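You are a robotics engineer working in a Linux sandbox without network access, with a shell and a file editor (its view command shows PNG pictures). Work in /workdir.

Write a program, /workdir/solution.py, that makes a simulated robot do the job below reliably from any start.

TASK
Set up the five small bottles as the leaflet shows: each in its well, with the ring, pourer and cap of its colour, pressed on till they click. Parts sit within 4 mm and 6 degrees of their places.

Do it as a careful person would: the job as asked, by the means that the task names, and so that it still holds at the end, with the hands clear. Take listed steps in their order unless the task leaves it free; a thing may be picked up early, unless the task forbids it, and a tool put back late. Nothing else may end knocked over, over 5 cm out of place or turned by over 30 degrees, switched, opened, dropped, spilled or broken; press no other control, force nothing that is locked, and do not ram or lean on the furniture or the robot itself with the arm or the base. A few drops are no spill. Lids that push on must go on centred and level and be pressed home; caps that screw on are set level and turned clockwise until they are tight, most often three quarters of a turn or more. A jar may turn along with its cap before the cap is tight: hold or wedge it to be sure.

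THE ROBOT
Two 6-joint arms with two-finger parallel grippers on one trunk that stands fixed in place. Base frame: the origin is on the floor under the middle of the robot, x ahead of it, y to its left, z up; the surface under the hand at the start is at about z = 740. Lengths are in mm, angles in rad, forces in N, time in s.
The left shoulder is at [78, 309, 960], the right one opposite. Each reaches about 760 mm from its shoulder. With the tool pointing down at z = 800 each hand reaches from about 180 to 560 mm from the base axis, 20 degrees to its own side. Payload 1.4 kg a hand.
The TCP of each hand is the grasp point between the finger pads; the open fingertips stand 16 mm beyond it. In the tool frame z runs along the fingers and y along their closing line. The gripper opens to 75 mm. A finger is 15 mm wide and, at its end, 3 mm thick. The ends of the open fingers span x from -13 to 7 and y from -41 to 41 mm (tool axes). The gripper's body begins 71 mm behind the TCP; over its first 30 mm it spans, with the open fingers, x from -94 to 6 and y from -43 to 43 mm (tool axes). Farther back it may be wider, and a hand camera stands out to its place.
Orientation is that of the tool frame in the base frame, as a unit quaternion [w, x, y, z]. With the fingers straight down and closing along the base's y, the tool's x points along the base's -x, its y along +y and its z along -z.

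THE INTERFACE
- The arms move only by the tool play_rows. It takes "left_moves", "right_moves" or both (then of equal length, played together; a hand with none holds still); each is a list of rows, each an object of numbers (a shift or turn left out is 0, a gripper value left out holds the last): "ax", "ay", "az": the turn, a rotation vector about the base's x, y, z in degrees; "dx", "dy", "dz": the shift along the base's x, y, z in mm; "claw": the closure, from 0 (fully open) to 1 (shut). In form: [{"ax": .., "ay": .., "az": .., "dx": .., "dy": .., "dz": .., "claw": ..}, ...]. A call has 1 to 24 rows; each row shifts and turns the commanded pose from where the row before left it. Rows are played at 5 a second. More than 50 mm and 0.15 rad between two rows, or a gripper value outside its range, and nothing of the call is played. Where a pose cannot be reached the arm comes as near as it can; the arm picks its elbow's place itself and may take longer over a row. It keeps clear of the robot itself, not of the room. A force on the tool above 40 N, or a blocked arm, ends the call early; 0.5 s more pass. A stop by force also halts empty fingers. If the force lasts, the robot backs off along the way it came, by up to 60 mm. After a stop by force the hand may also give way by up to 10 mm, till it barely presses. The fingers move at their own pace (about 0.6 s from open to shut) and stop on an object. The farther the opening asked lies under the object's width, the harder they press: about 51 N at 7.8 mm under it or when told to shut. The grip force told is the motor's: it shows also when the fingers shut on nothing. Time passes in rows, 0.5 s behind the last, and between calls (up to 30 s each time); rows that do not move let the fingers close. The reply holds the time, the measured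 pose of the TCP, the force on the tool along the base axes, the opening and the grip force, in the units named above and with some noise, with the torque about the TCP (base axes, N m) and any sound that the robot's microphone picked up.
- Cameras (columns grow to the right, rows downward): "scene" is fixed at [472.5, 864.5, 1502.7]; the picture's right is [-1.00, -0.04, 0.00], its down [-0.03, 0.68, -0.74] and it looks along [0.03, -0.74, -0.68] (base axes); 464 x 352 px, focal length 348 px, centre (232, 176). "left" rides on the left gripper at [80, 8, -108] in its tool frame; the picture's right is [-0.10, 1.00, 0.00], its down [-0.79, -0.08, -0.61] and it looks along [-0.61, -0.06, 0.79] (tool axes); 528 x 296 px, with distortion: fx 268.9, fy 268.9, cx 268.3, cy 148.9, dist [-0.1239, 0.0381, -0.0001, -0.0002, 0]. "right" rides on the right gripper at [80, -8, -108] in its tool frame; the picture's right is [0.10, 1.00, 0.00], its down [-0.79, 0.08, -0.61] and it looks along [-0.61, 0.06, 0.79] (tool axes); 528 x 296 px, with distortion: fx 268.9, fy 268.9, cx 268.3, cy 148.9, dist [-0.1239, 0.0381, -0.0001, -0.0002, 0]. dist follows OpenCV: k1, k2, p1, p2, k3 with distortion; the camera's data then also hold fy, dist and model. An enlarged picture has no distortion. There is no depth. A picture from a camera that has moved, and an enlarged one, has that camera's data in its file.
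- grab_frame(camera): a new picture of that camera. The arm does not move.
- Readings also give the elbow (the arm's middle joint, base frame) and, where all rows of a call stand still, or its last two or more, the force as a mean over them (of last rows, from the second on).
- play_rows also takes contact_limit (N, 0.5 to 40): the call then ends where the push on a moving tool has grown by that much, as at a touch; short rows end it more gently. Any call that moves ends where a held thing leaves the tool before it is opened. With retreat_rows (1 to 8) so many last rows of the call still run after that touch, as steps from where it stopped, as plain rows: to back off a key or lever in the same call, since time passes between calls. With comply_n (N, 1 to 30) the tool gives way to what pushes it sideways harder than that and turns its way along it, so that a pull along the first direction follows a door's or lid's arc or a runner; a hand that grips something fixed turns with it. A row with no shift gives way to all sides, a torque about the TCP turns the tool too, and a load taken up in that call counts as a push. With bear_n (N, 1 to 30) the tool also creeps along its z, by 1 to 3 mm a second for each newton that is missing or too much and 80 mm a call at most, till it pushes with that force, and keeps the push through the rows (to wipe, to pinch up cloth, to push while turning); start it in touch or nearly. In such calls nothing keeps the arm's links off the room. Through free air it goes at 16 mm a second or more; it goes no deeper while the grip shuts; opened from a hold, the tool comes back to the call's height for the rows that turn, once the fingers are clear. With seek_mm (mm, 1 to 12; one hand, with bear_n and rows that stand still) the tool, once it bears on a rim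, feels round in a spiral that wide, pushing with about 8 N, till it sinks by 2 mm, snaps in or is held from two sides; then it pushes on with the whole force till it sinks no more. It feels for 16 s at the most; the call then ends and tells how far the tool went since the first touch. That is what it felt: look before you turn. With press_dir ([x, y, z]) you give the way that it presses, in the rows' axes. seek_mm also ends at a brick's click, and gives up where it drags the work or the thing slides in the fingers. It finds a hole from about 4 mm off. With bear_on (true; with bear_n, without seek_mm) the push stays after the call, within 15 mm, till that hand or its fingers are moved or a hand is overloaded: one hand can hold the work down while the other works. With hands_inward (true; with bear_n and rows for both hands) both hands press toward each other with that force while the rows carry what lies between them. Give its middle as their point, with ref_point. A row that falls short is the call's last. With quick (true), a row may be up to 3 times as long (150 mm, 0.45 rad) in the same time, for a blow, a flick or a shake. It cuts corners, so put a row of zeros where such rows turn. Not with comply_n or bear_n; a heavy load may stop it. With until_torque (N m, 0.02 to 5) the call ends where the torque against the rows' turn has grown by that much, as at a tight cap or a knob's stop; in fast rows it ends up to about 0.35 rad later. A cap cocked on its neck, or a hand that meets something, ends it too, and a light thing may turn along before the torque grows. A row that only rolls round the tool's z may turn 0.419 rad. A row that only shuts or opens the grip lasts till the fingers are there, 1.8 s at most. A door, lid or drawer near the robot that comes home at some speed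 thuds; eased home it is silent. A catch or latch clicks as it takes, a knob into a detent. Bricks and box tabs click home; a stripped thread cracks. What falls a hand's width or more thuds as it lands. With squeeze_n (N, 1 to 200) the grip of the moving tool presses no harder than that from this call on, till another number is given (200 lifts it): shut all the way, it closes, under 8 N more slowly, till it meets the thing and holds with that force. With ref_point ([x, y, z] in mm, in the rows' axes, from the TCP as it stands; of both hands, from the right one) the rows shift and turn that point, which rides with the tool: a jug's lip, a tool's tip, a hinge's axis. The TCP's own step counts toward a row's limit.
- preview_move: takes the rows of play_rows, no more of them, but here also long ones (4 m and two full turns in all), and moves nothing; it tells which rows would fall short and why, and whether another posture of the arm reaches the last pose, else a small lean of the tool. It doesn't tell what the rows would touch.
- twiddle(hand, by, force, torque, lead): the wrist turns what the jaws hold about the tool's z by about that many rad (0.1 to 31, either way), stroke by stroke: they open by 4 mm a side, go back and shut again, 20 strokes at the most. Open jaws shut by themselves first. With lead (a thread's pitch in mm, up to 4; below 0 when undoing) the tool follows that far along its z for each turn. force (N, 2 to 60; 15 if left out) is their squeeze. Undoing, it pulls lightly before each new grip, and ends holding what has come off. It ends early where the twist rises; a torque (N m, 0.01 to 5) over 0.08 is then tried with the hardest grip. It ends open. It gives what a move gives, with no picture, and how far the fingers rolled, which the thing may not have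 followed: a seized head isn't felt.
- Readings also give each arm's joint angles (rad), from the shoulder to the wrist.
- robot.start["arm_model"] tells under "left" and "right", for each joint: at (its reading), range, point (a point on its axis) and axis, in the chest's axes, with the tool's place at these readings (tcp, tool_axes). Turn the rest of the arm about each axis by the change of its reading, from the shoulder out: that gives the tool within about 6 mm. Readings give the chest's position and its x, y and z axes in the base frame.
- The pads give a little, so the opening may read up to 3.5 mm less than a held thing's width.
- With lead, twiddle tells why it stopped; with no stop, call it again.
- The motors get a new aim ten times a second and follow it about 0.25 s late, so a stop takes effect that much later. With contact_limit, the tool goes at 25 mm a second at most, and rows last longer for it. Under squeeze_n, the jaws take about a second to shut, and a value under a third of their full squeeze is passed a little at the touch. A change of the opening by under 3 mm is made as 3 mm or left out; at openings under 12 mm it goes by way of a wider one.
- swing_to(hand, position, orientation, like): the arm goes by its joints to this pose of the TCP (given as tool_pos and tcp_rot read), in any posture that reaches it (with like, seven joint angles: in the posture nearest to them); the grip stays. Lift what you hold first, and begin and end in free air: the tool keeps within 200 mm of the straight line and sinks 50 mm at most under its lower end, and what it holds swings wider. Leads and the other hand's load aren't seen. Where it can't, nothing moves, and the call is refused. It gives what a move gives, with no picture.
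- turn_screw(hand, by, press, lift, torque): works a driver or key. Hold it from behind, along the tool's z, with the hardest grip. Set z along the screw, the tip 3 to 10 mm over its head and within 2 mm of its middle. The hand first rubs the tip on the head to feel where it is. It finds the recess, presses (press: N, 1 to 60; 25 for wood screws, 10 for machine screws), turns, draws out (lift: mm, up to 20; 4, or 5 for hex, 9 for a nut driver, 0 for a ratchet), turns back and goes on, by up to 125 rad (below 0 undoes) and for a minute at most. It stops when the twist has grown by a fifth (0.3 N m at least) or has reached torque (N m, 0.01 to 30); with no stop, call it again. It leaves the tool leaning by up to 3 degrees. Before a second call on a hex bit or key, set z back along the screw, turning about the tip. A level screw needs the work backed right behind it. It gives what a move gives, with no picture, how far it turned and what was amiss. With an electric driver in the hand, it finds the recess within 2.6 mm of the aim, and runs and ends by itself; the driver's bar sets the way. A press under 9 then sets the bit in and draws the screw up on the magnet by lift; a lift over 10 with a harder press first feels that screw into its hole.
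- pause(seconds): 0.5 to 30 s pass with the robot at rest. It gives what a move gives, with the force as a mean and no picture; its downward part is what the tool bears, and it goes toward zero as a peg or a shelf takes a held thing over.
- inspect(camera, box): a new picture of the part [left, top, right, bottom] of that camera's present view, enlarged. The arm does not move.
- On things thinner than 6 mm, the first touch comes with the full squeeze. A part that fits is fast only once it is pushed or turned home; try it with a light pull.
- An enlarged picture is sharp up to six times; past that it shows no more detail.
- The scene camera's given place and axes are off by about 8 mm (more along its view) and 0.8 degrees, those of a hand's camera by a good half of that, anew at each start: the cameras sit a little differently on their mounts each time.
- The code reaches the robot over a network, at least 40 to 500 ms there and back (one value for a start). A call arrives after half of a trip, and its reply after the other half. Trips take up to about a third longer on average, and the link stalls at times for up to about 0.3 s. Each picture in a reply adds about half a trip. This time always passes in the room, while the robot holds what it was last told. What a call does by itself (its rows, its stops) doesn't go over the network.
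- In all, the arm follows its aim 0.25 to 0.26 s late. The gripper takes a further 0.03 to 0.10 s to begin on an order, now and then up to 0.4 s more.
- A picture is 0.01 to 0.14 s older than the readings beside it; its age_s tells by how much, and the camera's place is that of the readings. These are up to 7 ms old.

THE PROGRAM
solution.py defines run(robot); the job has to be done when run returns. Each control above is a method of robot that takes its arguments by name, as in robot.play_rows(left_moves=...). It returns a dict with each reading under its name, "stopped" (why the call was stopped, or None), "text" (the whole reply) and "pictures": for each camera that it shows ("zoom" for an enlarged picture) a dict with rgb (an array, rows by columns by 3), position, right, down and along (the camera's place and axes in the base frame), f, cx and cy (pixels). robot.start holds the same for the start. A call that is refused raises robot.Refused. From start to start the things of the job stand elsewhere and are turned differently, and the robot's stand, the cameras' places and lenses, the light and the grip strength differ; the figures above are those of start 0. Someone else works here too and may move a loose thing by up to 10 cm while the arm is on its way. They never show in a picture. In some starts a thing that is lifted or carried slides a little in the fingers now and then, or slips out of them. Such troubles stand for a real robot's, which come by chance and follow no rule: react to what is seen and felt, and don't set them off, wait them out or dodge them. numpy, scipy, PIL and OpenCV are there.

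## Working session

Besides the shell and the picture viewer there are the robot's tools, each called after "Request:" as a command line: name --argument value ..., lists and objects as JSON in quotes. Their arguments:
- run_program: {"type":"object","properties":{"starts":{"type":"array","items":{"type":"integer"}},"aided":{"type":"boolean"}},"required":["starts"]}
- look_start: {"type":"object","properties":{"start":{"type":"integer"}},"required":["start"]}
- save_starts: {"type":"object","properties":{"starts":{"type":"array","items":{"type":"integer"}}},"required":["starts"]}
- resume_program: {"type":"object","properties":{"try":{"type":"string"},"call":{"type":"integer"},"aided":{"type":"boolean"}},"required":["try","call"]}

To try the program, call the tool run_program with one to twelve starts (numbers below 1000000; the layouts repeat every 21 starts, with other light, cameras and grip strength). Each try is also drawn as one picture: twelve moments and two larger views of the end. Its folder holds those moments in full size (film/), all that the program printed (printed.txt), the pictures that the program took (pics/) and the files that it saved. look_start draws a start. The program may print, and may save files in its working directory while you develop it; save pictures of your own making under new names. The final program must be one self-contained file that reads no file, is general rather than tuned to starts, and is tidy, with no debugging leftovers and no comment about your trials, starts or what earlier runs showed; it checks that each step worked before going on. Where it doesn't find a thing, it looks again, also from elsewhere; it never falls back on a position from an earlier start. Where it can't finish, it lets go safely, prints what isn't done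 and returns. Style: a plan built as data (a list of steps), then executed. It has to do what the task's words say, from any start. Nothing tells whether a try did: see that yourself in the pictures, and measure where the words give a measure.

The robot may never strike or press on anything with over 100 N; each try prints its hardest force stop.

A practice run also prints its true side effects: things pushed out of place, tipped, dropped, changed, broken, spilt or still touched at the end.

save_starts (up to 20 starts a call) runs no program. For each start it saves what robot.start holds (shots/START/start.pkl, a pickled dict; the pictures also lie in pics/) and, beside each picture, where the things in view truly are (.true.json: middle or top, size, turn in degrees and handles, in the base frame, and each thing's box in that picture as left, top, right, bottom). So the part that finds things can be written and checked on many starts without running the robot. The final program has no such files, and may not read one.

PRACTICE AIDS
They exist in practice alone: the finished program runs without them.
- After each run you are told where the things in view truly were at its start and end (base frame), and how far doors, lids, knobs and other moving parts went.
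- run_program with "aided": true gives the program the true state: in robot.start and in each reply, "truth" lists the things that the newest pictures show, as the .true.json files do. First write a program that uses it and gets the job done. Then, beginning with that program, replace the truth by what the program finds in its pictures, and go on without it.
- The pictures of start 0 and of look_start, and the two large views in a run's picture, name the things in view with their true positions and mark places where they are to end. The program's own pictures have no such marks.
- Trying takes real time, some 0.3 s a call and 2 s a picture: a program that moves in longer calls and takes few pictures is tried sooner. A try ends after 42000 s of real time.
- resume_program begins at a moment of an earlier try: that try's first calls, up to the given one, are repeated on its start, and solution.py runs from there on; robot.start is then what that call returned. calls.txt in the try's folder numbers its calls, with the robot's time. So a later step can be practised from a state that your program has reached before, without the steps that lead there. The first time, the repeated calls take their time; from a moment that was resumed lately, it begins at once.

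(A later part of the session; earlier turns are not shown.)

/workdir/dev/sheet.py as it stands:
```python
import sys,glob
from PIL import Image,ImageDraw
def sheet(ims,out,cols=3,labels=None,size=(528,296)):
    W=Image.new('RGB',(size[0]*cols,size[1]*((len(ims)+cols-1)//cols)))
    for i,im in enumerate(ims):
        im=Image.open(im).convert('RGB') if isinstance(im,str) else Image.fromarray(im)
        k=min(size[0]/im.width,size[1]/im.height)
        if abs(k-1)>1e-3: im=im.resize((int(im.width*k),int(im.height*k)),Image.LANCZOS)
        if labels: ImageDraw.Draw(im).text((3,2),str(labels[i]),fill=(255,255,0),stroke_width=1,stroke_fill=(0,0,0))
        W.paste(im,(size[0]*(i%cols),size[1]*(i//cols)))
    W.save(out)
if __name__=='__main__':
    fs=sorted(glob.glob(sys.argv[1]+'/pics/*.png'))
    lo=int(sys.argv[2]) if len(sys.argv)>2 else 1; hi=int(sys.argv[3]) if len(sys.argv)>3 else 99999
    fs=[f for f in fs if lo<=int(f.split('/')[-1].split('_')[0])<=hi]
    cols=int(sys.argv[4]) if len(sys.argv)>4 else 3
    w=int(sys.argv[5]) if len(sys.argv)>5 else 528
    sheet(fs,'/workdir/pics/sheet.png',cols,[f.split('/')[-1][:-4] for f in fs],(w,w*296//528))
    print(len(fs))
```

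```bash
cd /workdir; cat src/c_vision.py
```

```text
# ---------------------------------------------------------------- pictures and shapes

# The order of the wells on the leaflet and on the rack's strip, from left to right.
COLOURS = ('orange', 'red', 'purple', 'green', 'blue')
# How clearly a pixel has a colour (above 0 maybe, above 1 surely), from log(red / green) and log(blue / green).
TINTS = {
    'orange': lambda u, v, light: np.where(light > 175, np.minimum((u - 0.36) / 0.3, (-v - 0.1 - 0.28 * u) / 0.4),
                                           np.minimum((u - 0.54) / 0.15, (-v - 0.2 - 0.28 * u) / 0.3)),
    'red': lambda u, v, light: np.minimum((u - 0.34 + 0.9 * np.minimum(v + 0.05, 0)) / 0.45,
                                          np.minimum(v + 0.22 + 0.28 * u, 0.14 - v) / 0.1),
    'purple': lambda u, v, light: np.minimum((v - 0.16) / 0.25, (u - 0.06) / 0.15),
    'green': lambda u, v, light: np.minimum((-u - 0.14) / 0.3, (0.2 * u - v - 0.1) / 0.1),
    'blue': lambda u, v, light: np.minimum((v - 0.1) / 0.25, (0.03 - u) / 0.15),
}
TABLE_RGB = np.array([205.0, 193.0, 163.0])


@dataclass(frozen=True)
class Shape:
    """A turned part. Heights run along its axis, from the face on which it sits when fitted."""
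    coloured: np.ndarray    # convex pieces of its coloured outline, three (height, radius) circles each
    middle: float           # the height of the middle of that outline
    solid: tuple            # (from, to, radius) cylinders that make up all of it
    rests: tuple            # (height of its origin, rise of its axis) for the ways in which it can rest


SHAPES = {
    'bottle': Shape(np.array([[(26, 25.1), (60, 25.1), (100, 25.1)]]), 63,
                    ((0, 112, 25.2), (112, 126, 20), (126, 154, 12)), ((0, 90), (25, 0))),
    'ring': Shape(np.array([[(0, 18.7), (15.4, 18.7), (16, 18.1)]]), 8,
                  ((0, 16, 18.7),), ((0, 90), (18.7, 0))),
    'pourer': Shape(np.array([[(-20, 6.1), (-16, 6.5), (2, 6.5)], [(0, 15.3), (2, 15.3), (4, 15.3)],
                              [(2, 10.8), (8, 10.8), (16, 10.8)]]
                             + [[(z - 1.4, 6.5), (z, 8.2), (z + 1.4, 6.5)] for z in (-14.5, -10.55, -6.6, -2.65)]), 0,
                    ((-20, 0, 8.2), (0, 4, 15.3), (4, 16, 10.8), (16, 41, 4.8)), ((15.8, -18), (20, 90))),
    'cap': Shape(np.array([[(0, 9.3), (3, 9.3), (4, 8.4)], [(0, 8.45), (29, 8.0), (31, 5.0)]]), 15,
                 ((0, 31, 9.0),), ((9.3, -2), (0, 90), (31, -90))),
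}


def camera_frame(picture):
    u, _, v = np.linalg.svd(np.array([picture['right'], picture['down'], picture['along']], float).T)
    return pose(u @ v, picture['position'])


class Lens:
    def __init__(self, picture):
        self.f, self.centre = picture['f'], np.array([picture['cx'], picture['cy']]) - 0.5
        self.bend = (0.0, 0.0) if picture.get('dist') is None else picture['dist'][:2]
        self.size = np.array(picture['rgb'].shape[1::-1])

    def stretch(self, xy):
        square = (xy * xy).sum(-1, keepdims=True)
        return 1 + self.bend[0] * square + self.bend[1] * square ** 2

    def rays(self, pixels):
        """Where the pixels' rays meet the plane at depth 1."""
        xy = seen = (np.asarray(pixels, float) - self.centre) / self.f
        for _ in range(8):
            xy = seen / self.stretch(xy)
        return xy

    def pixels(self, camera, points):
        local = (np.asarray(points, float) - camera[:3, 3]) @ camera[:3, :3]
        xy = np.where(local[..., 2:] > 1, np.clip(local[..., :2] / np.maximum(local[..., 2:], 1), -3, 3), 3)
        return xy * self.stretch(xy) * self.f + self.centre

    def shows(self, pixels, border=0):
        return np.all((pixels >= border) & (pixels <= self.size - 1 - border), axis=-1)


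class Viewpoint:
    """The readings at which a picture was taken; its place follows the arm's latest calibration."""

    def __init__(self, arm, picture):
        self.arm, self.q, self.torque = arm, arm.q.copy(), arm.load_torque(arm.q)
        self.mount = inverse(chain(arm.side, arm.q)[0]) @ camera_frame(picture)

    def camera(self, build=None):
        build = build or self.arm.build
        return build.tool(self.q, self.torque) @ build.mount_error @ self.mount


def filled(mask, share):
    """A mask without its holes, and without inlets whose radius is under this share of its size."""
    radius = share * np.sqrt(np.count_nonzero(mask)) + 0.5
    grown = cv2.distanceTransform(1 - mask, cv2.DIST_L2, cv2.DIST_MASK_PRECISE) <= radius
    closed = mask | (cv2.distanceTransform(grown.astype(np.uint8), cv2.DIST_L2, cv2.DIST_MASK_PRECISE) > radius)
    return cv2.drawContours(closed, cv2.findContours(closed, cv2.RETR_EXTERNAL, cv2.CHAIN_APPROX_SIMPLE)[0], -1, 1, -1)


class Picture:
    """A new picture of a hand's camera, whole or enlarged."""

    def __init__(self, arm, box=None):
        if box is None:
            data = arm.robot.grab_frame(camera=arm.name)['pictures'][arm.name]
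        else:
            data = arm.robot.inspect(camera=arm.name, box=[int(v) for v in box])['pictures']['zoom']
        self.arm, self.lens, self.viewpoint = arm, Lens(data), Viewpoint(arm, data)
        self.raw = np.asarray(data['rgb'])
        self.develop()

    def develop(self):
        self.camera = self.viewpoint.camera()
        self.image = cv2.GaussianBlur(self.raw * self.arm.gains, (0, 0), 0.7)
        red, green, blue = cv2.split(np.log(self.image + 5))
        self.tint = red - green, blue - green, self.image[..., 0]

    def pixels(self, points):
        return self.lens.pixels(self.camera, points)

    def directions(self, pixels):
        xy = self.lens.rays(pixels)
        return np.concatenate([xy, np.ones_like(xy[..., :1])], -1) @ self.camera[:3, :3].T

    def at_height(self, pixels, height):
        """Where the pixels' rays meet a level plane."""
        rays = self.directions(pixels)
        return self.camera[:3, 3] + rays * (height - self.camera[2, 3]) / np.minimum(rays[..., 2:], -1e-3)

    def sample(self, pixels, layer=None):
        pixels = pixels.astype(np.float32)
        return cv2.remap(self.image if layer is None else layer, pixels[..., 0], pixels[..., 1], cv2.INTER_LINEAR,
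                         borderMode=cv2.BORDER_REPLICATE)

    def blobs(self, colour, least=12):
        """Masks of the patches of one colour, with their holes and the inlets of print and gloss filled."""
        strength = TINTS[colour](*self.tint)
        count, labels, stats, _ = cv2.connectedComponentsWithStats((strength > 0).astype(np.uint8))
        areas, cores = stats[:, cv2.CC_STAT_AREA], np.bincount(labels[strength > 1], minlength=count)
        masks, taken = [], np.zeros(labels.shape, np.uint8)
        for label in sorted(np.flatnonzero((areas >= least) & (cores >= np.maximum(3, 0.1 * areas))), key=lambda k: -areas[k]):
            mask = (labels == label).astype(np.uint8)
            if label == 0 or taken[mask > 0].mean() > 0.5:
                continue
            masks.append(filled(mask, 0.075))
            taken |= masks[-1]
        return masks

    def outline(self, mask, count=140):
        """Rays through a mask's edge, to a fraction of a pixel, and the colour just outside each."""
        points, normals = [], []
        for contour in cv2.findContours(mask, cv2.RETR_EXTERNAL, cv2.CHAIN_APPROX_NONE)[0]:
            line = ndimage.gaussian_filter1d(contour[:, 0].astype(float), 1.5, axis=0, mode='wrap')
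            along = np.roll(line, -2, 0) - np.roll(line, 2, 0)
            points.append(line)
            normals.append(along[:, ::-1] * (-1, 1) / (np.linalg.norm(along, axis=1, keepdims=True) + 1e-9))
        points, normals = np.vstack(points + [np.zeros((0, 2))]), np.vstack(normals + [np.zeros((0, 2))])
        keep = np.flatnonzero(self.lens.shows(points, 4))
        if len(keep) < 8:
            return np.zeros((0, 2)), np.zeros((0, 3))
        keep = keep[np.unique(np.linspace(0, len(keep) - 1, count).astype(int))]
        points, normals, steps = points[keep], normals[keep], np.arange(-3, 4.01, 0.5)
        colours = self.sample(points[:, None] + normals[:, None] * steps[:, None])
        change = ((colours[:, 2:] - colours[:, :-2]) ** 2).sum(2) * np.exp(-((steps[1:-1] - 0.5) / 3) ** 2)
        change = np.maximum(change - 0.5 * change.max(1, keepdims=True), 0) + 1e-9
        return self.lens.rays(points + normals * (change @ steps[1:-1] / change.sum(1))[:, None]), colours[:, -1]


def balance(picture):
    """Sets a camera's gains so that the table top, the commonest bright surface, has its own colour."""
    pixels = picture.raw[:picture.raw.shape[0] // 2].reshape(-1, 3).astype(float)
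    value = pixels.max(1)
    bright = pixels[(value >= np.percentile(value, 65)) & (pixels.min(1) > 0.56 * value)]
    if len(bright) > 2000:
        picture.arm.gains = (TABLE_RGB / np.median(bright, axis=0)).astype(np.float32)
        picture.develop()


FAN = np.linspace(0, 2 * np.pi, 72, endpoint=False)


def tangents(pieces, origins, axes):
    """Lines that touch the outline of each convex piece, for several poses in the camera's frame."""
    centres = origins[:, None, None] + pieces[..., :1] * axes[:, None, None]
    discs = (np.eye(3) - axes[:, :, None] * axes[:, None])[:, None, None] * pieces[..., 1, None, None] ** 2
    conics = discs - centres[..., None] * centres[..., None, :]
    conics = conics / conics[..., 2:, 2:]
    middle = conics[..., :2, 2]
    spread = middle[..., None] * middle[..., None, :] - conics[..., :2, :2]

    def support(angles):
        c, s = np.cos(angles)[:, :, None], np.sin(angles)[:, :, None]
        square = spread[..., 0, :1] * c * c + 2 * spread[..., 0, 1:] * c * s + spread[..., 1, 1:] * s * s
        return middle[..., :1] * c + middle[..., 1:] * s + np.sqrt(np.maximum(square, 0))

    angles = np.broadcast_to(FAN, centres.shape[:2] + FAN.shape)
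    reach = support(angles)
    lead = reach[:, :, :-1] - reach[:, :, 1:]
    after = np.roll(lead, -1, 3)
    crossing = FAN + FAN[1] * np.clip(lead / (lead - after + 1e-15), 0, 1)
    flanks = np.concatenate([np.take_along_axis(crossing, flip.argmax(3)[..., None], 3)[..., 0]
                             for flip in ((lead < 0) & (after >= 0), (lead >= 0) & (after < 0))], 2)
    angles = np.concatenate([angles, flanks], 2)
    return np.stack([np.cos(angles), np.sin(angles), -np.concatenate([reach.max(2), support(flanks).max(2)], 2)], 3)


def outside(kind, camera, origins, axes, rays, nearby=False):
    """How far outside a part's coloured outline each ray passes (at depth 1), for each pose.

    With nearby, all poses are taken to be next to the first, which is much faster."""
    origins, axes = (np.atleast_2d(origins) - camera[:3, 3]) @ camera[:3, :3], np.atleast_2d(axes) @ camera[:3, :3]
    rays, pieces = np.c_[rays, np.ones(len(rays))], SHAPES[kind].coloured

    def distance(some):
        lines = tangents(some, origins, axes)
        if not nearby:
            return (lines @ rays.T).max(2).min(1)
        first = lines[0] @ rays.T
        piece = first.max(1).argmin(0)
        return (lines[:, piece, first.argmax(1)[piece, np.arange(len(rays))]] * rays).sum(2)

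    result = distance(pieces)
    if kind == 'bottle':        # A label is a band: the end that faces the camera is open.
        eye = -origins[0] @ axes[0]
        for end, faces in ((pieces[:, :1], eye < pieces[0, 0, 0]), (pieces[:, 2:], eye > pieces[0, 2, 0])):
            if faces:
                result = np.maximum(result, -distance(np.repeat(end, 3, axis=1)))
    return result


@dataclass
class Fit:
    kind: str
    origin: np.ndarray
    axis: np.ndarray
    misfit: float = 1.0         # 0 if all outline points lie on the model, 1 if none do
    covered: float = 0.0        # mm of outline that agree with the model
    spread: np.ndarray = None   # covariance of the middle
    rest: tuple = None          # the height of its origin and the rise of its axis, where it is known to rest

    @property
    def middle(self):
        return self.origin + SHAPES[self.kind].middle * self.axis

    def moved(self, frame):
        return replace(self, origin=apply(frame, self.origin), axis=frame[:3, :3] @ self.axis)

    def rested(self, middle):
        """This part exactly as it must rest, with its middle over the given place."""
        height, rise = self.rest
        axis = level(heading(self.axis)) * np.cos(rise) + UP * np.sin(rise)
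        return replace(self, origin=np.r_[(middle - SHAPES[self.kind].middle * axis)[:2], height], axis=axis)


def fit_outline(picture, rays, guess, shift, swing, rise, coarse=3.0, across=None):
    """Fits a part's pose to outline rays. The guess is trusted to within shift (mm along the base axes),
    swing (rad, about the vertical or towards 'across') and rise (rad, at right angles to that)."""
    height, camera = SHAPES[guess.kind].middle, picture.camera
    depth = (guess.middle - camera[:3, 3]) @ camera[:3, 2]
    if across is None:
        across = np.cross(UP, guess.axis) if abs(guess.axis[2]) < 0.9 else camera[:3, 0]
    second = unit(np.cross(guess.axis, across))
    tilts = np.array([np.cross(second, guess.axis), second])
    prior = np.diag(1 / np.r_[np.broadcast_to(shift, 3), swing, rise] ** 2)
    probes = np.vstack([np.zeros(5), np.diag([0.01, 0.01, 0.01, 5e-4, 5e-4])])
    fine = max(0.1, 0.45 * depth / picture.lens.f)
    state = np.zeros(5)
    for scale in np.geomspace(max(coarse, fine), fine, 4):
        for _ in range(4):
            states = state + probes
            axes = guess.axis + states[:, 3:] @ tilts
            axes /= np.linalg.norm(axes, axis=1, keepdims=True)
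            gaps = outside(guess.kind, camera, guess.middle + states[:, :3] - height * axes, axes, rays, True) * depth
            slopes = (gaps[1:] - gaps[0]).T / probes[1:].sum(1)
            weights = min(1, 30 / len(rays)) / (1 + (gaps[0] / (2 * scale)) ** 2) ** 2 / scale ** 2
            information = slopes.T @ (slopes * weights[:, None]) + prior
            step = np.linalg.solve(information, slopes.T @ (weights * gaps[0]) + prior @ state)
            state -= step
            if np.abs(slopes @ step).max() < 0.15 * scale:
                break
    axis = unit(guess.axis + state[3:] @ tilts)
    origin = guess.middle + state[:3] - height * axis
    gaps = outside(guess.kind, camera, origin, axis, rays)[0] * depth
    agree = np.abs(gaps) < 3 * fine + 0.2
    spacing = np.median(np.linalg.norm(np.diff(rays, axis=0), axis=1)) * depth
    return Fit(guess.kind, origin, axis, float(np.mean(gaps ** 2 / (gaps ** 2 + (2 * fine + 0.2) ** 2))),
               agree.sum() * spacing, np.linalg.inv(information)[:3, :3])


def overlap(picture, fit, mask):
    """The share that a mask and a part's outline have in common, as far as the picture goes."""
    left, top, width, height = cv2.boundingRect(mask)
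    pixels = np.stack(np.meshgrid(np.linspace(left - 0.6 * width, left + 1.6 * width, 48),
                                  np.linspace(top - 0.6 * height, top + 1.6 * height, 48)), 2).reshape(-1, 2)
    pixels = pixels[picture.lens.shows(pixels)].round().astype(int)
    model = outside(fit.kind, picture.camera, fit.origin, fit.axis, picture.lens.rays(pixels))[0] < 0
    seen = mask[pixels[:, 1], pixels[:, 0]] > 0
    return (model & seen).sum() / max((model | seen).sum(), 1)


def recognise(picture, patch, floors, doubt, kinds=tuple(SHAPES)):
    """The part, resting at one of the floors' heights, that explains a patch best.

    Gives (score, fit); doubt is how far off the picture's own height may be."""
    centre, eye = np.argwhere(patch).mean(0)[::-1], picture.camera[:3, 3]
    found = []
    for kind in kinds:
        shape, mask = SHAPES[kind], filled(patch, 0.16) if kind == 'bottle' else patch
        rays = picture.outline(mask)[0]
        for (lift, rise), floor in itertools.product(shape.rests, floors if len(rays) >= 12 else ()):
            rise = rise * DEG
            middle = picture.at_height(centre, floor + lift + shape.middle * np.sin(rise))
            depth = (middle - eye) @ picture.camera[:3, 2]
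            area = mask.sum() * (depth / picture.lens.f) ** 2 * depth / norm(middle - eye)
            least, most = {'bottle': (900, 5200), 'ring': (380, 1700), 'pourer': (380, 1400), 'cap': (170, 850)}[kind]
            if not least < area < most or depth > 1000:
                continue
            turns = [0.0] if abs(rise) > 1 else np.arange(16) * np.pi / 8
            axes = np.array([level(turn) * np.cos(rise) + UP * np.sin(rise) for turn in turns])
            costs = np.array([np.minimum(np.abs(outside(kind, picture.camera, middle - shape.middle * axis, axis, rays))
                                         * depth, 6).mean() for axis in axes])
            best = int(costs.argmin())
            if costs[best] > (5.2 if kind == 'bottle' else 3.2):
                continue
            dips = np.where(np.abs((np.arange(len(axes)) - best + 8) % 16 - 8) > 2, costs, np.inf)
            others = {'cap': [(best + 8) % 16], 'pourer': [int(dips.argmin())]}.get(kind, []) if len(axes) > 1 else []
            for axis in axes[[best] + others]:
                guess = Fit(kind, middle - shape.middle * axis, axis)
                fit = fit_outline(picture, rays, guess, (40, 40, doubt), 0.5 if len(axes) > 1 else doubt / 250,
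                                  doubt / 250, 8.0 if kind == 'bottle' else 3.0)
                strain = ((fit.middle[2] - middle[2]) / (doubt + 0.015 * (eye[2] - middle[2]))) ** 2 \
                    + ((np.arcsin(fit.axis[2]) - rise) / (0.05 + doubt / 200)) ** 2
                fit.rest = floor + lift, rise
                found.append((overlap(picture, fit, mask) - 0.5 * fit.misfit - 0.01 * strain, fit))
    return max(found, key=lambda item: item[0], default=(0.0, None))


def zoom_box(lens, pixels, border=1.25, most=6):
    """The part of a camera's view, enlarged at most so many times, that holds these pixels."""
    low, high = pixels.min(0), pixels.max(0)
    share = np.clip(((high - low) * border + 10) / lens.size, 1 / most, 0.98).max()
    half = lens.size * share / 2
    centre = np.clip((low + high) / 2, half, lens.size - half)
    return np.r_[centre - half, centre + half].round()


def rim_points(fit):
    """Points round a part's coloured outline."""
    first = unit(np.cross(fit.axis, (0.31, 0.53, 0.79)))
    circle = np.outer(np.cos(FAN[::6]), first) + np.outer(np.sin(FAN[::6]), np.cross(fit.axis, first))
    circles = SHAPES[fit.kind].coloured.reshape(-1, 2)
    return (fit.origin + circles[:, :1, None] * fit.axis + circles[:, 1:, None] * circle).reshape(-1, 3)


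def refind(picture, colour, guess, shift, swing, rise, reach=6.0, beside=(), across=None):
    """Fits a part that is within reach (mm) of where it is expected; it may be partly hidden.

    Outline that belongs to the parts beside it, or borders on the fingers, is left out."""
    depth = (guess.middle - picture.camera[:3, 3]) @ picture.camera[:3, 2]
    masks = picture.blobs(colour, 25)
    if not masks or depth < 40:
        return None
    rays, behind = picture.outline(np.max(masks, axis=0), 700)
    keep = behind.max(1) > 62
    if keep.sum() < 15:
        return None
    keep &= np.abs(outside(guess.kind, picture.camera, guess.origin, guess.axis, rays)[0]) * depth < reach
    for other in beside:
        keep &= outside(other.kind, picture.camera, other.origin, other.axis, rays)[0] * depth > 1.0
    if keep.sum() < 15:
        return None
    return fit_outline(picture, rays[keep][::1 + keep.sum() // 250], guess, shift, swing, rise, reach / 2, across)


# ---------------------------------------------------------------- self-calibration

FINGERTIPS = np.array([(6.2, -38.9, 16), (6.2, 38.9, 16)])


def fingertip_picture(arm):
    return Picture(arm, zoom_box(arm.lens, arm.lens.pixels(arm.mount, FINGERTIPS), 1.2))


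def locate_camera(arm, pictures):
    """Finds where a camera sits from the open fingertips, which are all that stays dark in its pictures."""
    lens, mount = pictures[0].lens, arm.mount
    dark = np.max([picture.raw.max(2) for picture in pictures], axis=0) < 105
    labels = ndimage.label(cv2.morphologyEx(dark.astype(np.uint8), cv2.MORPH_OPEN, np.ones((3, 3))))[0]
    columns, crosses, wanted = np.flatnonzero(labels[-1]), [], []
    for tip in FINGERTIPS if len(columns) else ():
        column = lens.pixels(mount, tip)[0]
        pixels = np.argwhere(labels == labels[-1, columns[np.abs(columns - column).argmin()]])[:, ::-1]
        pixels = pixels[np.abs(pixels[:, 0] - column) < 0.1 * lens.f]
        if len(pixels) < 200:
            return
        rays = np.c_[lens.rays(pixels), np.ones(len(pixels))] @ mount[:3, :3].T
        _, y, z = (mount[:3, 3] + rays * (tip[0] - mount[0, 3]) / rays[:, :1]).T
        end = np.sort(z)[-6]
        crosses.append(np.cross(np.eye(3), unit((tip[0], y[np.abs(z - end + 1.9) < 1.1].mean(), end) - mount[:3, 3])))
        wanted.append(crosses[-1] @ (tip - mount[:3, 3]))
    if crosses:
        shift = np.linalg.lstsq(np.vstack(crosses), np.concatenate(wanted), rcond=None)[0]
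        if norm(shift) < 25:
            arm.usual[Build.MOUNT][:3] = shift
            arm.build = Build(arm.side, arm.usual)


@dataclass
class Sighting:
    colour: str
    viewpoint: Viewpoint
    local: Fit              # in the camera's frame
    score: float
    mark: object = None     # shared by the sightings of a part while it stays in one place

    @property
    def fit(self):
        return self.local.moved(self.viewpoint.camera())


def calibrate(arms, sightings, rounds=3):
    """Fits both arms' Build so that the sightings of each mark agree; gives where the marks are."""
    size = len(Build.USUAL)
    marks = list(dict.fromkeys(s.mark for s in sightings))
    views = list(dict.fromkeys(s.viewpoint for s in sightings))
    numbers = np.array([(arm.build.numbers - arm.usual) / Build.SPREAD for arm in arms])
    columns = 2 * size + 3 * len(marks)
    prior = np.zeros((2 * size + 6, columns))
    prior[:2 * size, :2 * size] = np.eye(2 * size)
    prior[2 * size:, Build.BASE], prior[2 * size:, size:][:, Build.BASE] = np.eye(6), -np.eye(6)
    for _ in range(rounds):
        cameras = {}
        for index, arm in enumerate(arms):
            builds = [Build(arm.side, arm.usual + (numbers[index] + probe) * Build.SPREAD)
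                      for probe in np.vstack([np.zeros(size), 1e-3 * np.eye(size)])]
            cameras.update({view: np.array([view.camera(build) for build in builds]) for view in views if view.arm is arm})
        slopes, gaps = np.zeros((len(sightings), 4, columns)), np.zeros((len(sightings), 4))
        for row, sighting in enumerate(sightings):
            frames, first = cameras[sighting.viewpoint], arms.index(sighting.viewpoint.arm) * size
            points = frames[:, :3, :3] @ sighting.local.middle + frames[:, :3, 3]
            ray, mark = unit(points[0] - frames[0, :3, 3]), 2 * size + 3 * marks.index(sighting.mark)
            side = unit(np.cross(ray, frames[0, :3, 1]))
            trust = np.array([side / 0.9, np.cross(ray, side) / 0.7, ray / (1 + 0.015 * norm(sighting.local.middle))])
            slopes[row, :3, first:first + size] = trust @ (points[1:] - points[0]).T / 1e-3
            slopes[row, :3, mark:mark + 3], slopes[row, 3, mark + 2] = -trust, 1.0
            gaps[row] = np.r_[trust @ points[0], -sighting.local.rested(points[0]).middle[2]]
        start = np.r_[numbers.ravel(), np.zeros(3 * len(marks))]
        weights = np.ones(len(sightings))
        for scale in (30, 15, 8, 5, 3, 3, 3, 3):
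            system = np.vstack([(slopes * weights[:, None, None]).reshape(-1, columns), prior])
            wanted = -np.r_[(gaps * weights[:, None]).ravel(), prior @ start]
            change = np.linalg.solve(system.T @ system + 1e-9 * np.eye(columns), system.T @ wanted)
            misses = np.linalg.norm(gaps + slopes @ change, axis=1)
            weights = 1 / np.sqrt(1 + (misses / scale) ** 4)
        numbers += change[:2 * size].reshape(2, size)
    for arm, own in zip(arms, numbers):
        arm.build = Build(arm.side, arm.usual + own * Build.SPREAD)
    return dict(zip(marks, change[2 * size:].reshape(-1, 3))), misses
```

```bash
cd /workdir; cat src/d_scene.py; cat solution.py; cat dev/off.py dev/rec.py
```

```text
# ---------------------------------------------------------------- what is on the table

# Postures from which one arm sees all that it can reach, high above the bottles; from the inside out.
SURVEY = np.array([(49, 25, 59, 72, 112, 8), (37, 4, 97, 72, 77, 83), (23, 32, 66, 76, 96, -14),
                   (16, -3, 102, 72, 100, 31), (5, 9, 81, 80, 98, -16), (4, 4, 98, 72, 96, -35),
                   (-3, 6, 94, 49, 92, 3), (-9, 8, 98, 71, 77, 40), (-28, -2, 123, 1, 84, 67),
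                   (-30, 21, 75, 79, 92, -47), (-32, 16, 79, 77, 85, 0), (-52, 24, 68, 77, 100, -85)]) * DEG
PARK = np.array([-55, -15, 104, 66, 90, 0]) * DEG


def enlargements(whole, colours):
    """Yields (colour, picture, mask) for the coloured patches of a picture, the small ones enlarged."""
    tile, small = whole.lens.size / 3, []
    for colour in colours:
        for mask in whole.blobs(colour):
            left, top, width, height = cv2.boundingRect(mask)
            box = np.array([(left, top), (left + width, top + height)])
            spot = whole.at_height(box.mean(0), TABLE + 10)
            reach = norm(spot - whole.camera[:3, 3])
            if not whole.lens.shows(box, 2).all() or reach > 950 or mask.sum() * (reach / whole.lens.f) ** 2 < 120:
                continue
            if np.any(box[1] - box[0] > 0.7 * tile):
                yield colour, whole, mask
            else:
                small.append((colour, box))
    while small:
        def inside(corner):
            return [item for item in small if np.all((item[1] >= corner + 1) & (item[1] <= corner + tile - 1))]

        corners = [np.clip((a[0, 0] - 5, b[0, 1] - 5), 0, whole.lens.size - tile).round() for _, a in small for _, b in small]
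        group = max(map(inside, corners), key=len) or small[:1]
        small = [item for item in small if not any(item is member for member in group)]
        zoom = Picture(whole.arm, zoom_box(whole.lens, np.vstack([box for _, box in group]), 1.1, 4))
        for colour in {colour for colour, _ in group}:
            for mask in zoom.blobs(colour, 100):
                pixel = whole.pixels(zoom.camera[:3, 3] + 300 * zoom.directions(np.argwhere(mask).mean(0)[::-1]))
                if any(own == colour and np.all((box[0] <= pixel) & (pixel <= box[1])) for own, box in group):
                    yield colour, zoom, mask


def plan_view(pictures, points):
    """The median colour that the pictures show at a grid of points; black where none shows them."""
    views = []
    for arm in {picture.arm for picture in pictures}:
        own = [picture for picture in pictures if picture.arm is arm]
        clear = cv2.erode((np.max([picture.raw.max(2) for picture in own], axis=0) > 110).astype(np.uint8), np.ones((7, 7)))
        for picture in own:
            pixels, rays = picture.pixels(points), points - picture.camera[:3, 3]
            good = picture.lens.shows(pixels, 1) & (picture.sample(pixels, clear) > 0) \
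                & (np.linalg.norm(rays, axis=2) < -2.6 * rays[..., 2])
            views.append(np.where(good[..., None], picture.sample(pixels), np.float32(np.inf)))
    views = np.sort(views, axis=0)
    count = np.isfinite(views).sum(0)[None]
    middle = (np.take_along_axis(views, count // 2 % len(views), 0) + np.take_along_axis(views, (count - 1) // 2, 0))[0] / 2
    return np.where(count[0] > 0, middle, 0)


def grid(frame, xs, ys):
    x, y = np.meshgrid(xs, ys)
    return apply(frame, np.stack([x, y, 0 * x], 2))


def within(x, y, left, right, near, far):
    return (left < x) & (x < right) & (near < y) & (y < far)


def match_pattern(pictures, centre, reach, feature, pattern, size):
    """The level frame, within reach of a centre, in which a pattern of weights that is size mm across
    matches a feature of the plan view best. Gives (score, frame)."""
    step, found = 5.0, []
    span = np.arange(-(size // 10), size // 10 + 1) * step
    xs = np.arange(-reach - size / 2, reach + size / 2, step)
    seen = feature(plan_view(pictures, grid(pose(np.eye(3), centre), xs, xs))).astype(np.float32)
    for turn in np.arange(0, 360, 3) * DEG:
        weights = pattern(*np.moveaxis(grid(pose(rot_z(-turn), 0), span, span)[..., :2], 2, 0)).astype(np.float32)
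        match = cv2.filter2D(seen, -1, weights / np.abs(weights).sum(), borderType=cv2.BORDER_CONSTANT)
        match *= np.hypot(xs, xs[:, None]) < reach
        row, column = np.unravel_index(match.argmax(), match.shape)
        found.append((match[row, column], turn, xs[column], xs[row]))
    _, turn, x, y = max(found)
    frame = pose(rot_z(turn), centre + (x, y, 0))
    xs, ys = np.arange(-size / 2, size / 2), np.arange(-120.0, 120.0)
    seen = feature(plan_view(pictures, grid(frame, xs, ys)))
    x, y = np.meshgrid(xs, ys)
    weights = np.mean([pattern(x + shift, y + shift) for shift in np.arange(-0.4, 0.5, 0.2)], axis=0)
    x, y, weights = x[weights != 0], y[weights != 0], weights[weights != 0]

    def loss(change):
        c, s = np.cos(change[2] / 150), np.sin(change[2] / 150)
        where = [s * x + c * y + change[1] - ys[0], c * x - s * y + change[0] - xs[0]]
        return -ndimage.map_coordinates(seen, where, order=1) @ weights / np.abs(weights).sum()

    best = optimize.minimize(loss, np.zeros(3), method='Nelder-Mead',
                             options={'initial_simplex': np.vstack([np.zeros(3), 2 * np.eye(3)]), 'xatol': 0.05})
    return -best.fun, frame @ pose(rot_z(best.x[2] / 150), (*best.x[:2], 0))


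def holes(x, y, pitch):
    """The distance from the nearest of five places in a row."""
    return np.hypot(x - pitch * np.clip(np.round(x / pitch), -2, 2), y)


def find_rack(pictures):
    """Its frame lies in the middle well's mouth; x runs to the right as seen from the white strip."""
    def feature(rgb):
        return np.clip(rgb[..., 1] / 80 - 1.7, -1.5, 1) * (rgb[..., 1] > 0)

    def pattern(x, y):
        strip, rim = within(x, y, -180.3, 180.3, -61.1, -34.5), holes(x, y, WELL_PITCH) - 26.8
        edges = np.where(strip, 3.0 * ~within(x, y, -175.3, 175.3, -56.1, -39.5), -3.0 * within(x, y, -185.3, 185.3, -66.1, -29.5))
        body = np.where(within(x, y, -186, 186, -29, 34), -0.5, 0.5 * within(x, y, -186, 186, 40, 100))
        return edges + body + 4 * np.sign(rim) * (np.abs(rim) < 2.5)
    return match_pattern(pictures, np.array([480, 100, RACK_TOP]), 420, feature, pattern, 440)


def find_block(pictures):
    def feature(rgb):
        return np.where(rgb[..., 0] > 100, np.clip((rgb[..., 0] - rgb[..., 2]) / (rgb[..., 0] + 30) / 0.08 - 3.4, -1, 1), -1)

    def pattern(x, y):
        return np.where(within(x, y, -120, 120, -24, 24), 1.0 - 5 * (holes(x, y, 46) < 9), -1.0 * within(x, y, -132, 132, -36, 36))
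    return match_pattern(pictures, np.array([450, 0, BLOCK_TOP]), 500, feature, pattern, 290)


def find_leaflet(pictures, rack):
    """Its frame lies in the middle of its foot, with y to the back. It is greyer than the table."""
    def feature(rgb):
        grey, bright = np.log((rgb[..., 2] + 5) / (rgb[..., 0] + 5)), rgb[..., 0] > 110
        return np.clip((grey - np.median(grey[bright])) / 0.1, -1, 1) * bright

    def pattern(x, y):
        return np.where(within(x, y, -210, 210, 0, 70), 1.0, -1.0 * within(x, y, -250, 250, -52, 40))
    return match_pattern(pictures, np.r_[rack[:2, 3], TABLE], 300, feature, pattern, 540)


RACK_TOP, WELL_FLOOR, WELL_PITCH, BLOCK_TOP = 766.0, 745.5, 72.0, 768.0
import sys;sys.path.insert(0,'/workdir/dev')
from core import *
from rec import Rec
import time
def run(robot):
    robot=Rec(robot);t0=time.time()
    try: go(robot)
    finally: robot.save();print('real',time.time()-t0)
def go(robot):
    A={h:Arm(robot,h) for h in SIDES}
    A['right'].follow([PARK])
    for a in A.values():
        for k,q in enumerate(SURVEY):
            a.follow([q]);a.send([a.command(a.q)])
            w=Picture(a)
            if k==0: balance(w)
            n=len(list(enlargements(w,COLOURS)))
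            if k%2==0: Picture(a,zoom_box(a.lens,a.lens.pixels(a.mount,[(7,-39,15),(7,39,15)]),1.2))
            if k==6:
                a.set_gap(20);Picture(a,zoom_box(a.lens,a.lens.pixels(a.mount,[(7,-39,15),(7,39,15)]),1.2));a.set_gap(75)
        a.follow([PARK])
import sys;sys.path.insert(0,'/workdir/dev')
from core import *
import pickle,glob,json,time
from rec import unpack
from sheet import sheet
np.set_printoptions(precision=2,suppress=True,linewidth=200)
NAMES=dict(zip(('vodka','schnapps','puree','cordial','syrup'),COLOURS))
def key(n):
    w=n.split()
    return (w[-1],NAMES[w[1]] if w[-1]=='bottle' else w[0])
def truth(i):
    T={}
    for f in glob.glob(f'/workdir/shots/{i%21}/pics/*.true.json'):
        for t in json.load(open(f))['things']:
            if t['name'].split()[-1] in SHAPES: T[key(t['name'])]=t
    return T
class Play:
    """serves recorded pictures: set .at to index of a grab_frame; inspect gives the best matching recorded zoom"""
    def __init__(s,run):
        s.start,s.log=pickle.load(open(run+'/rec.pkl','rb'))
    def grab_frame(s,camera): return unpack(s.log[s.at][2])
    def zooms(s):
        k=s.at+1
        while k<len(s.log) and s.log[k][0]=='inspect': yield k;k+=1
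    def inspect(s,camera,box):
        k=s.force if s.force is not None else min(s.zooms(),key=lambda k:np.abs(np.array(s.log[k][1]['box'])-box).sum())
        return unpack(s.log[k][2])
    force=None
    def views(s,A):
        for k,(n,kw,r) in enumerate(s.log):
            if n=='play_rows':
                for a in A.values(): a.read(r)
            if n=='grab_frame': s.at=k;yield A[kw['camera']]
RUNS={int(r.split('start')[1]):r for r in glob.glob('/workdir/runs/03[12]_start*')}
def load(run):
    rb=Play(run);A={h:Arm(rb,h) for h in SIDES}
    for h,a in A.items():
        box=zoom_box(a.lens,a.lens.pixels(a.mount,[(7,-39,15),(7,39,15)]),1.2).astype(int).tolist();P=[]
        for k,(n,kw,r) in enumerate(rb.log):
            if n=='play_rows': a.read(r)
            if n=='inspect' and kw['camera']==h and kw['box']==box and a.gap>50: rb.force=k;P.append(Picture(a,box))
        locate_camera(a,P)
    rb.force=None
    return rb,A
def crop(p,m,f,size=260):
    l,tp,ww,hh=cv2.boundingRect(m);r=max(ww,hh)*.62+4;c=np.array([l+ww/2,tp+hh/2]);k=size/2/r
    u=np.stack(np.meshgrid(np.arange(size),np.arange(size)),2)/k+c-r
    im=np.clip(p.sample(u,(p.raw*p.arm.gains).astype(np.float32)),0,255).astype(np.uint8).copy()
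    if f is not None:
        mm=np.concatenate([outside(f.kind,p.camera,f.origin,f.axis,p.lens.rays(x))[0]<0 for x in np.array_split(u.reshape(-1,2),14)]).reshape(size,size).astype(np.uint8)
        cv2.drawContours(im,cv2.findContours(mm,cv2.RETR_LIST,cv2.CHAIN_APPROX_NONE)[0],-1,(0,255,255),1)
    rays=p.outline(m)[0]
    for x in (rays*p.lens.stretch(rays)*p.lens.f+p.lens.centre-c+r)*k: cv2.circle(im,tuple(x.round().astype(int).tolist()),1,(255,255,0),-1)
    return im
def calibrated(i):
    A,S,W=pickle.load(open(f'/tmp/rec{i}.pkl','rb'));G=[s for s in S if s.score>.8]
    for s in G: s.mark=(s.local.kind,s.colour)
    M,miss=calibrate(list(A.values()),G)
    for w in W: w.develop()
    return A,S,W,M
import pickle,cv2,numpy as np
class Rec:
    """records every call with its reply"""
    def __init__(s,robot): s.r=robot;s.start=robot.start;s.Refused=robot.Refused;s.log=[]
    def __getattr__(s,name):
        def call(**k):
            r=getattr(s.r,name)(**k);e=dict(r)
            e['pictures']={c:dict(p,rgb=cv2.imencode('.png',np.asarray(p['rgb']))[1]) for c,p in (r.get('pictures') or {}).items()}
            s.log.append((name,k,e));return r
        return call
    def save(s): pickle.dump((s.start,s.log),open('rec.pkl','wb'))
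def unpack(e): return dict(e,pictures={c:dict(p,rgb=cv2.imdecode(p['rgb'],1)) for c,p in e['pictures'].items()})
```

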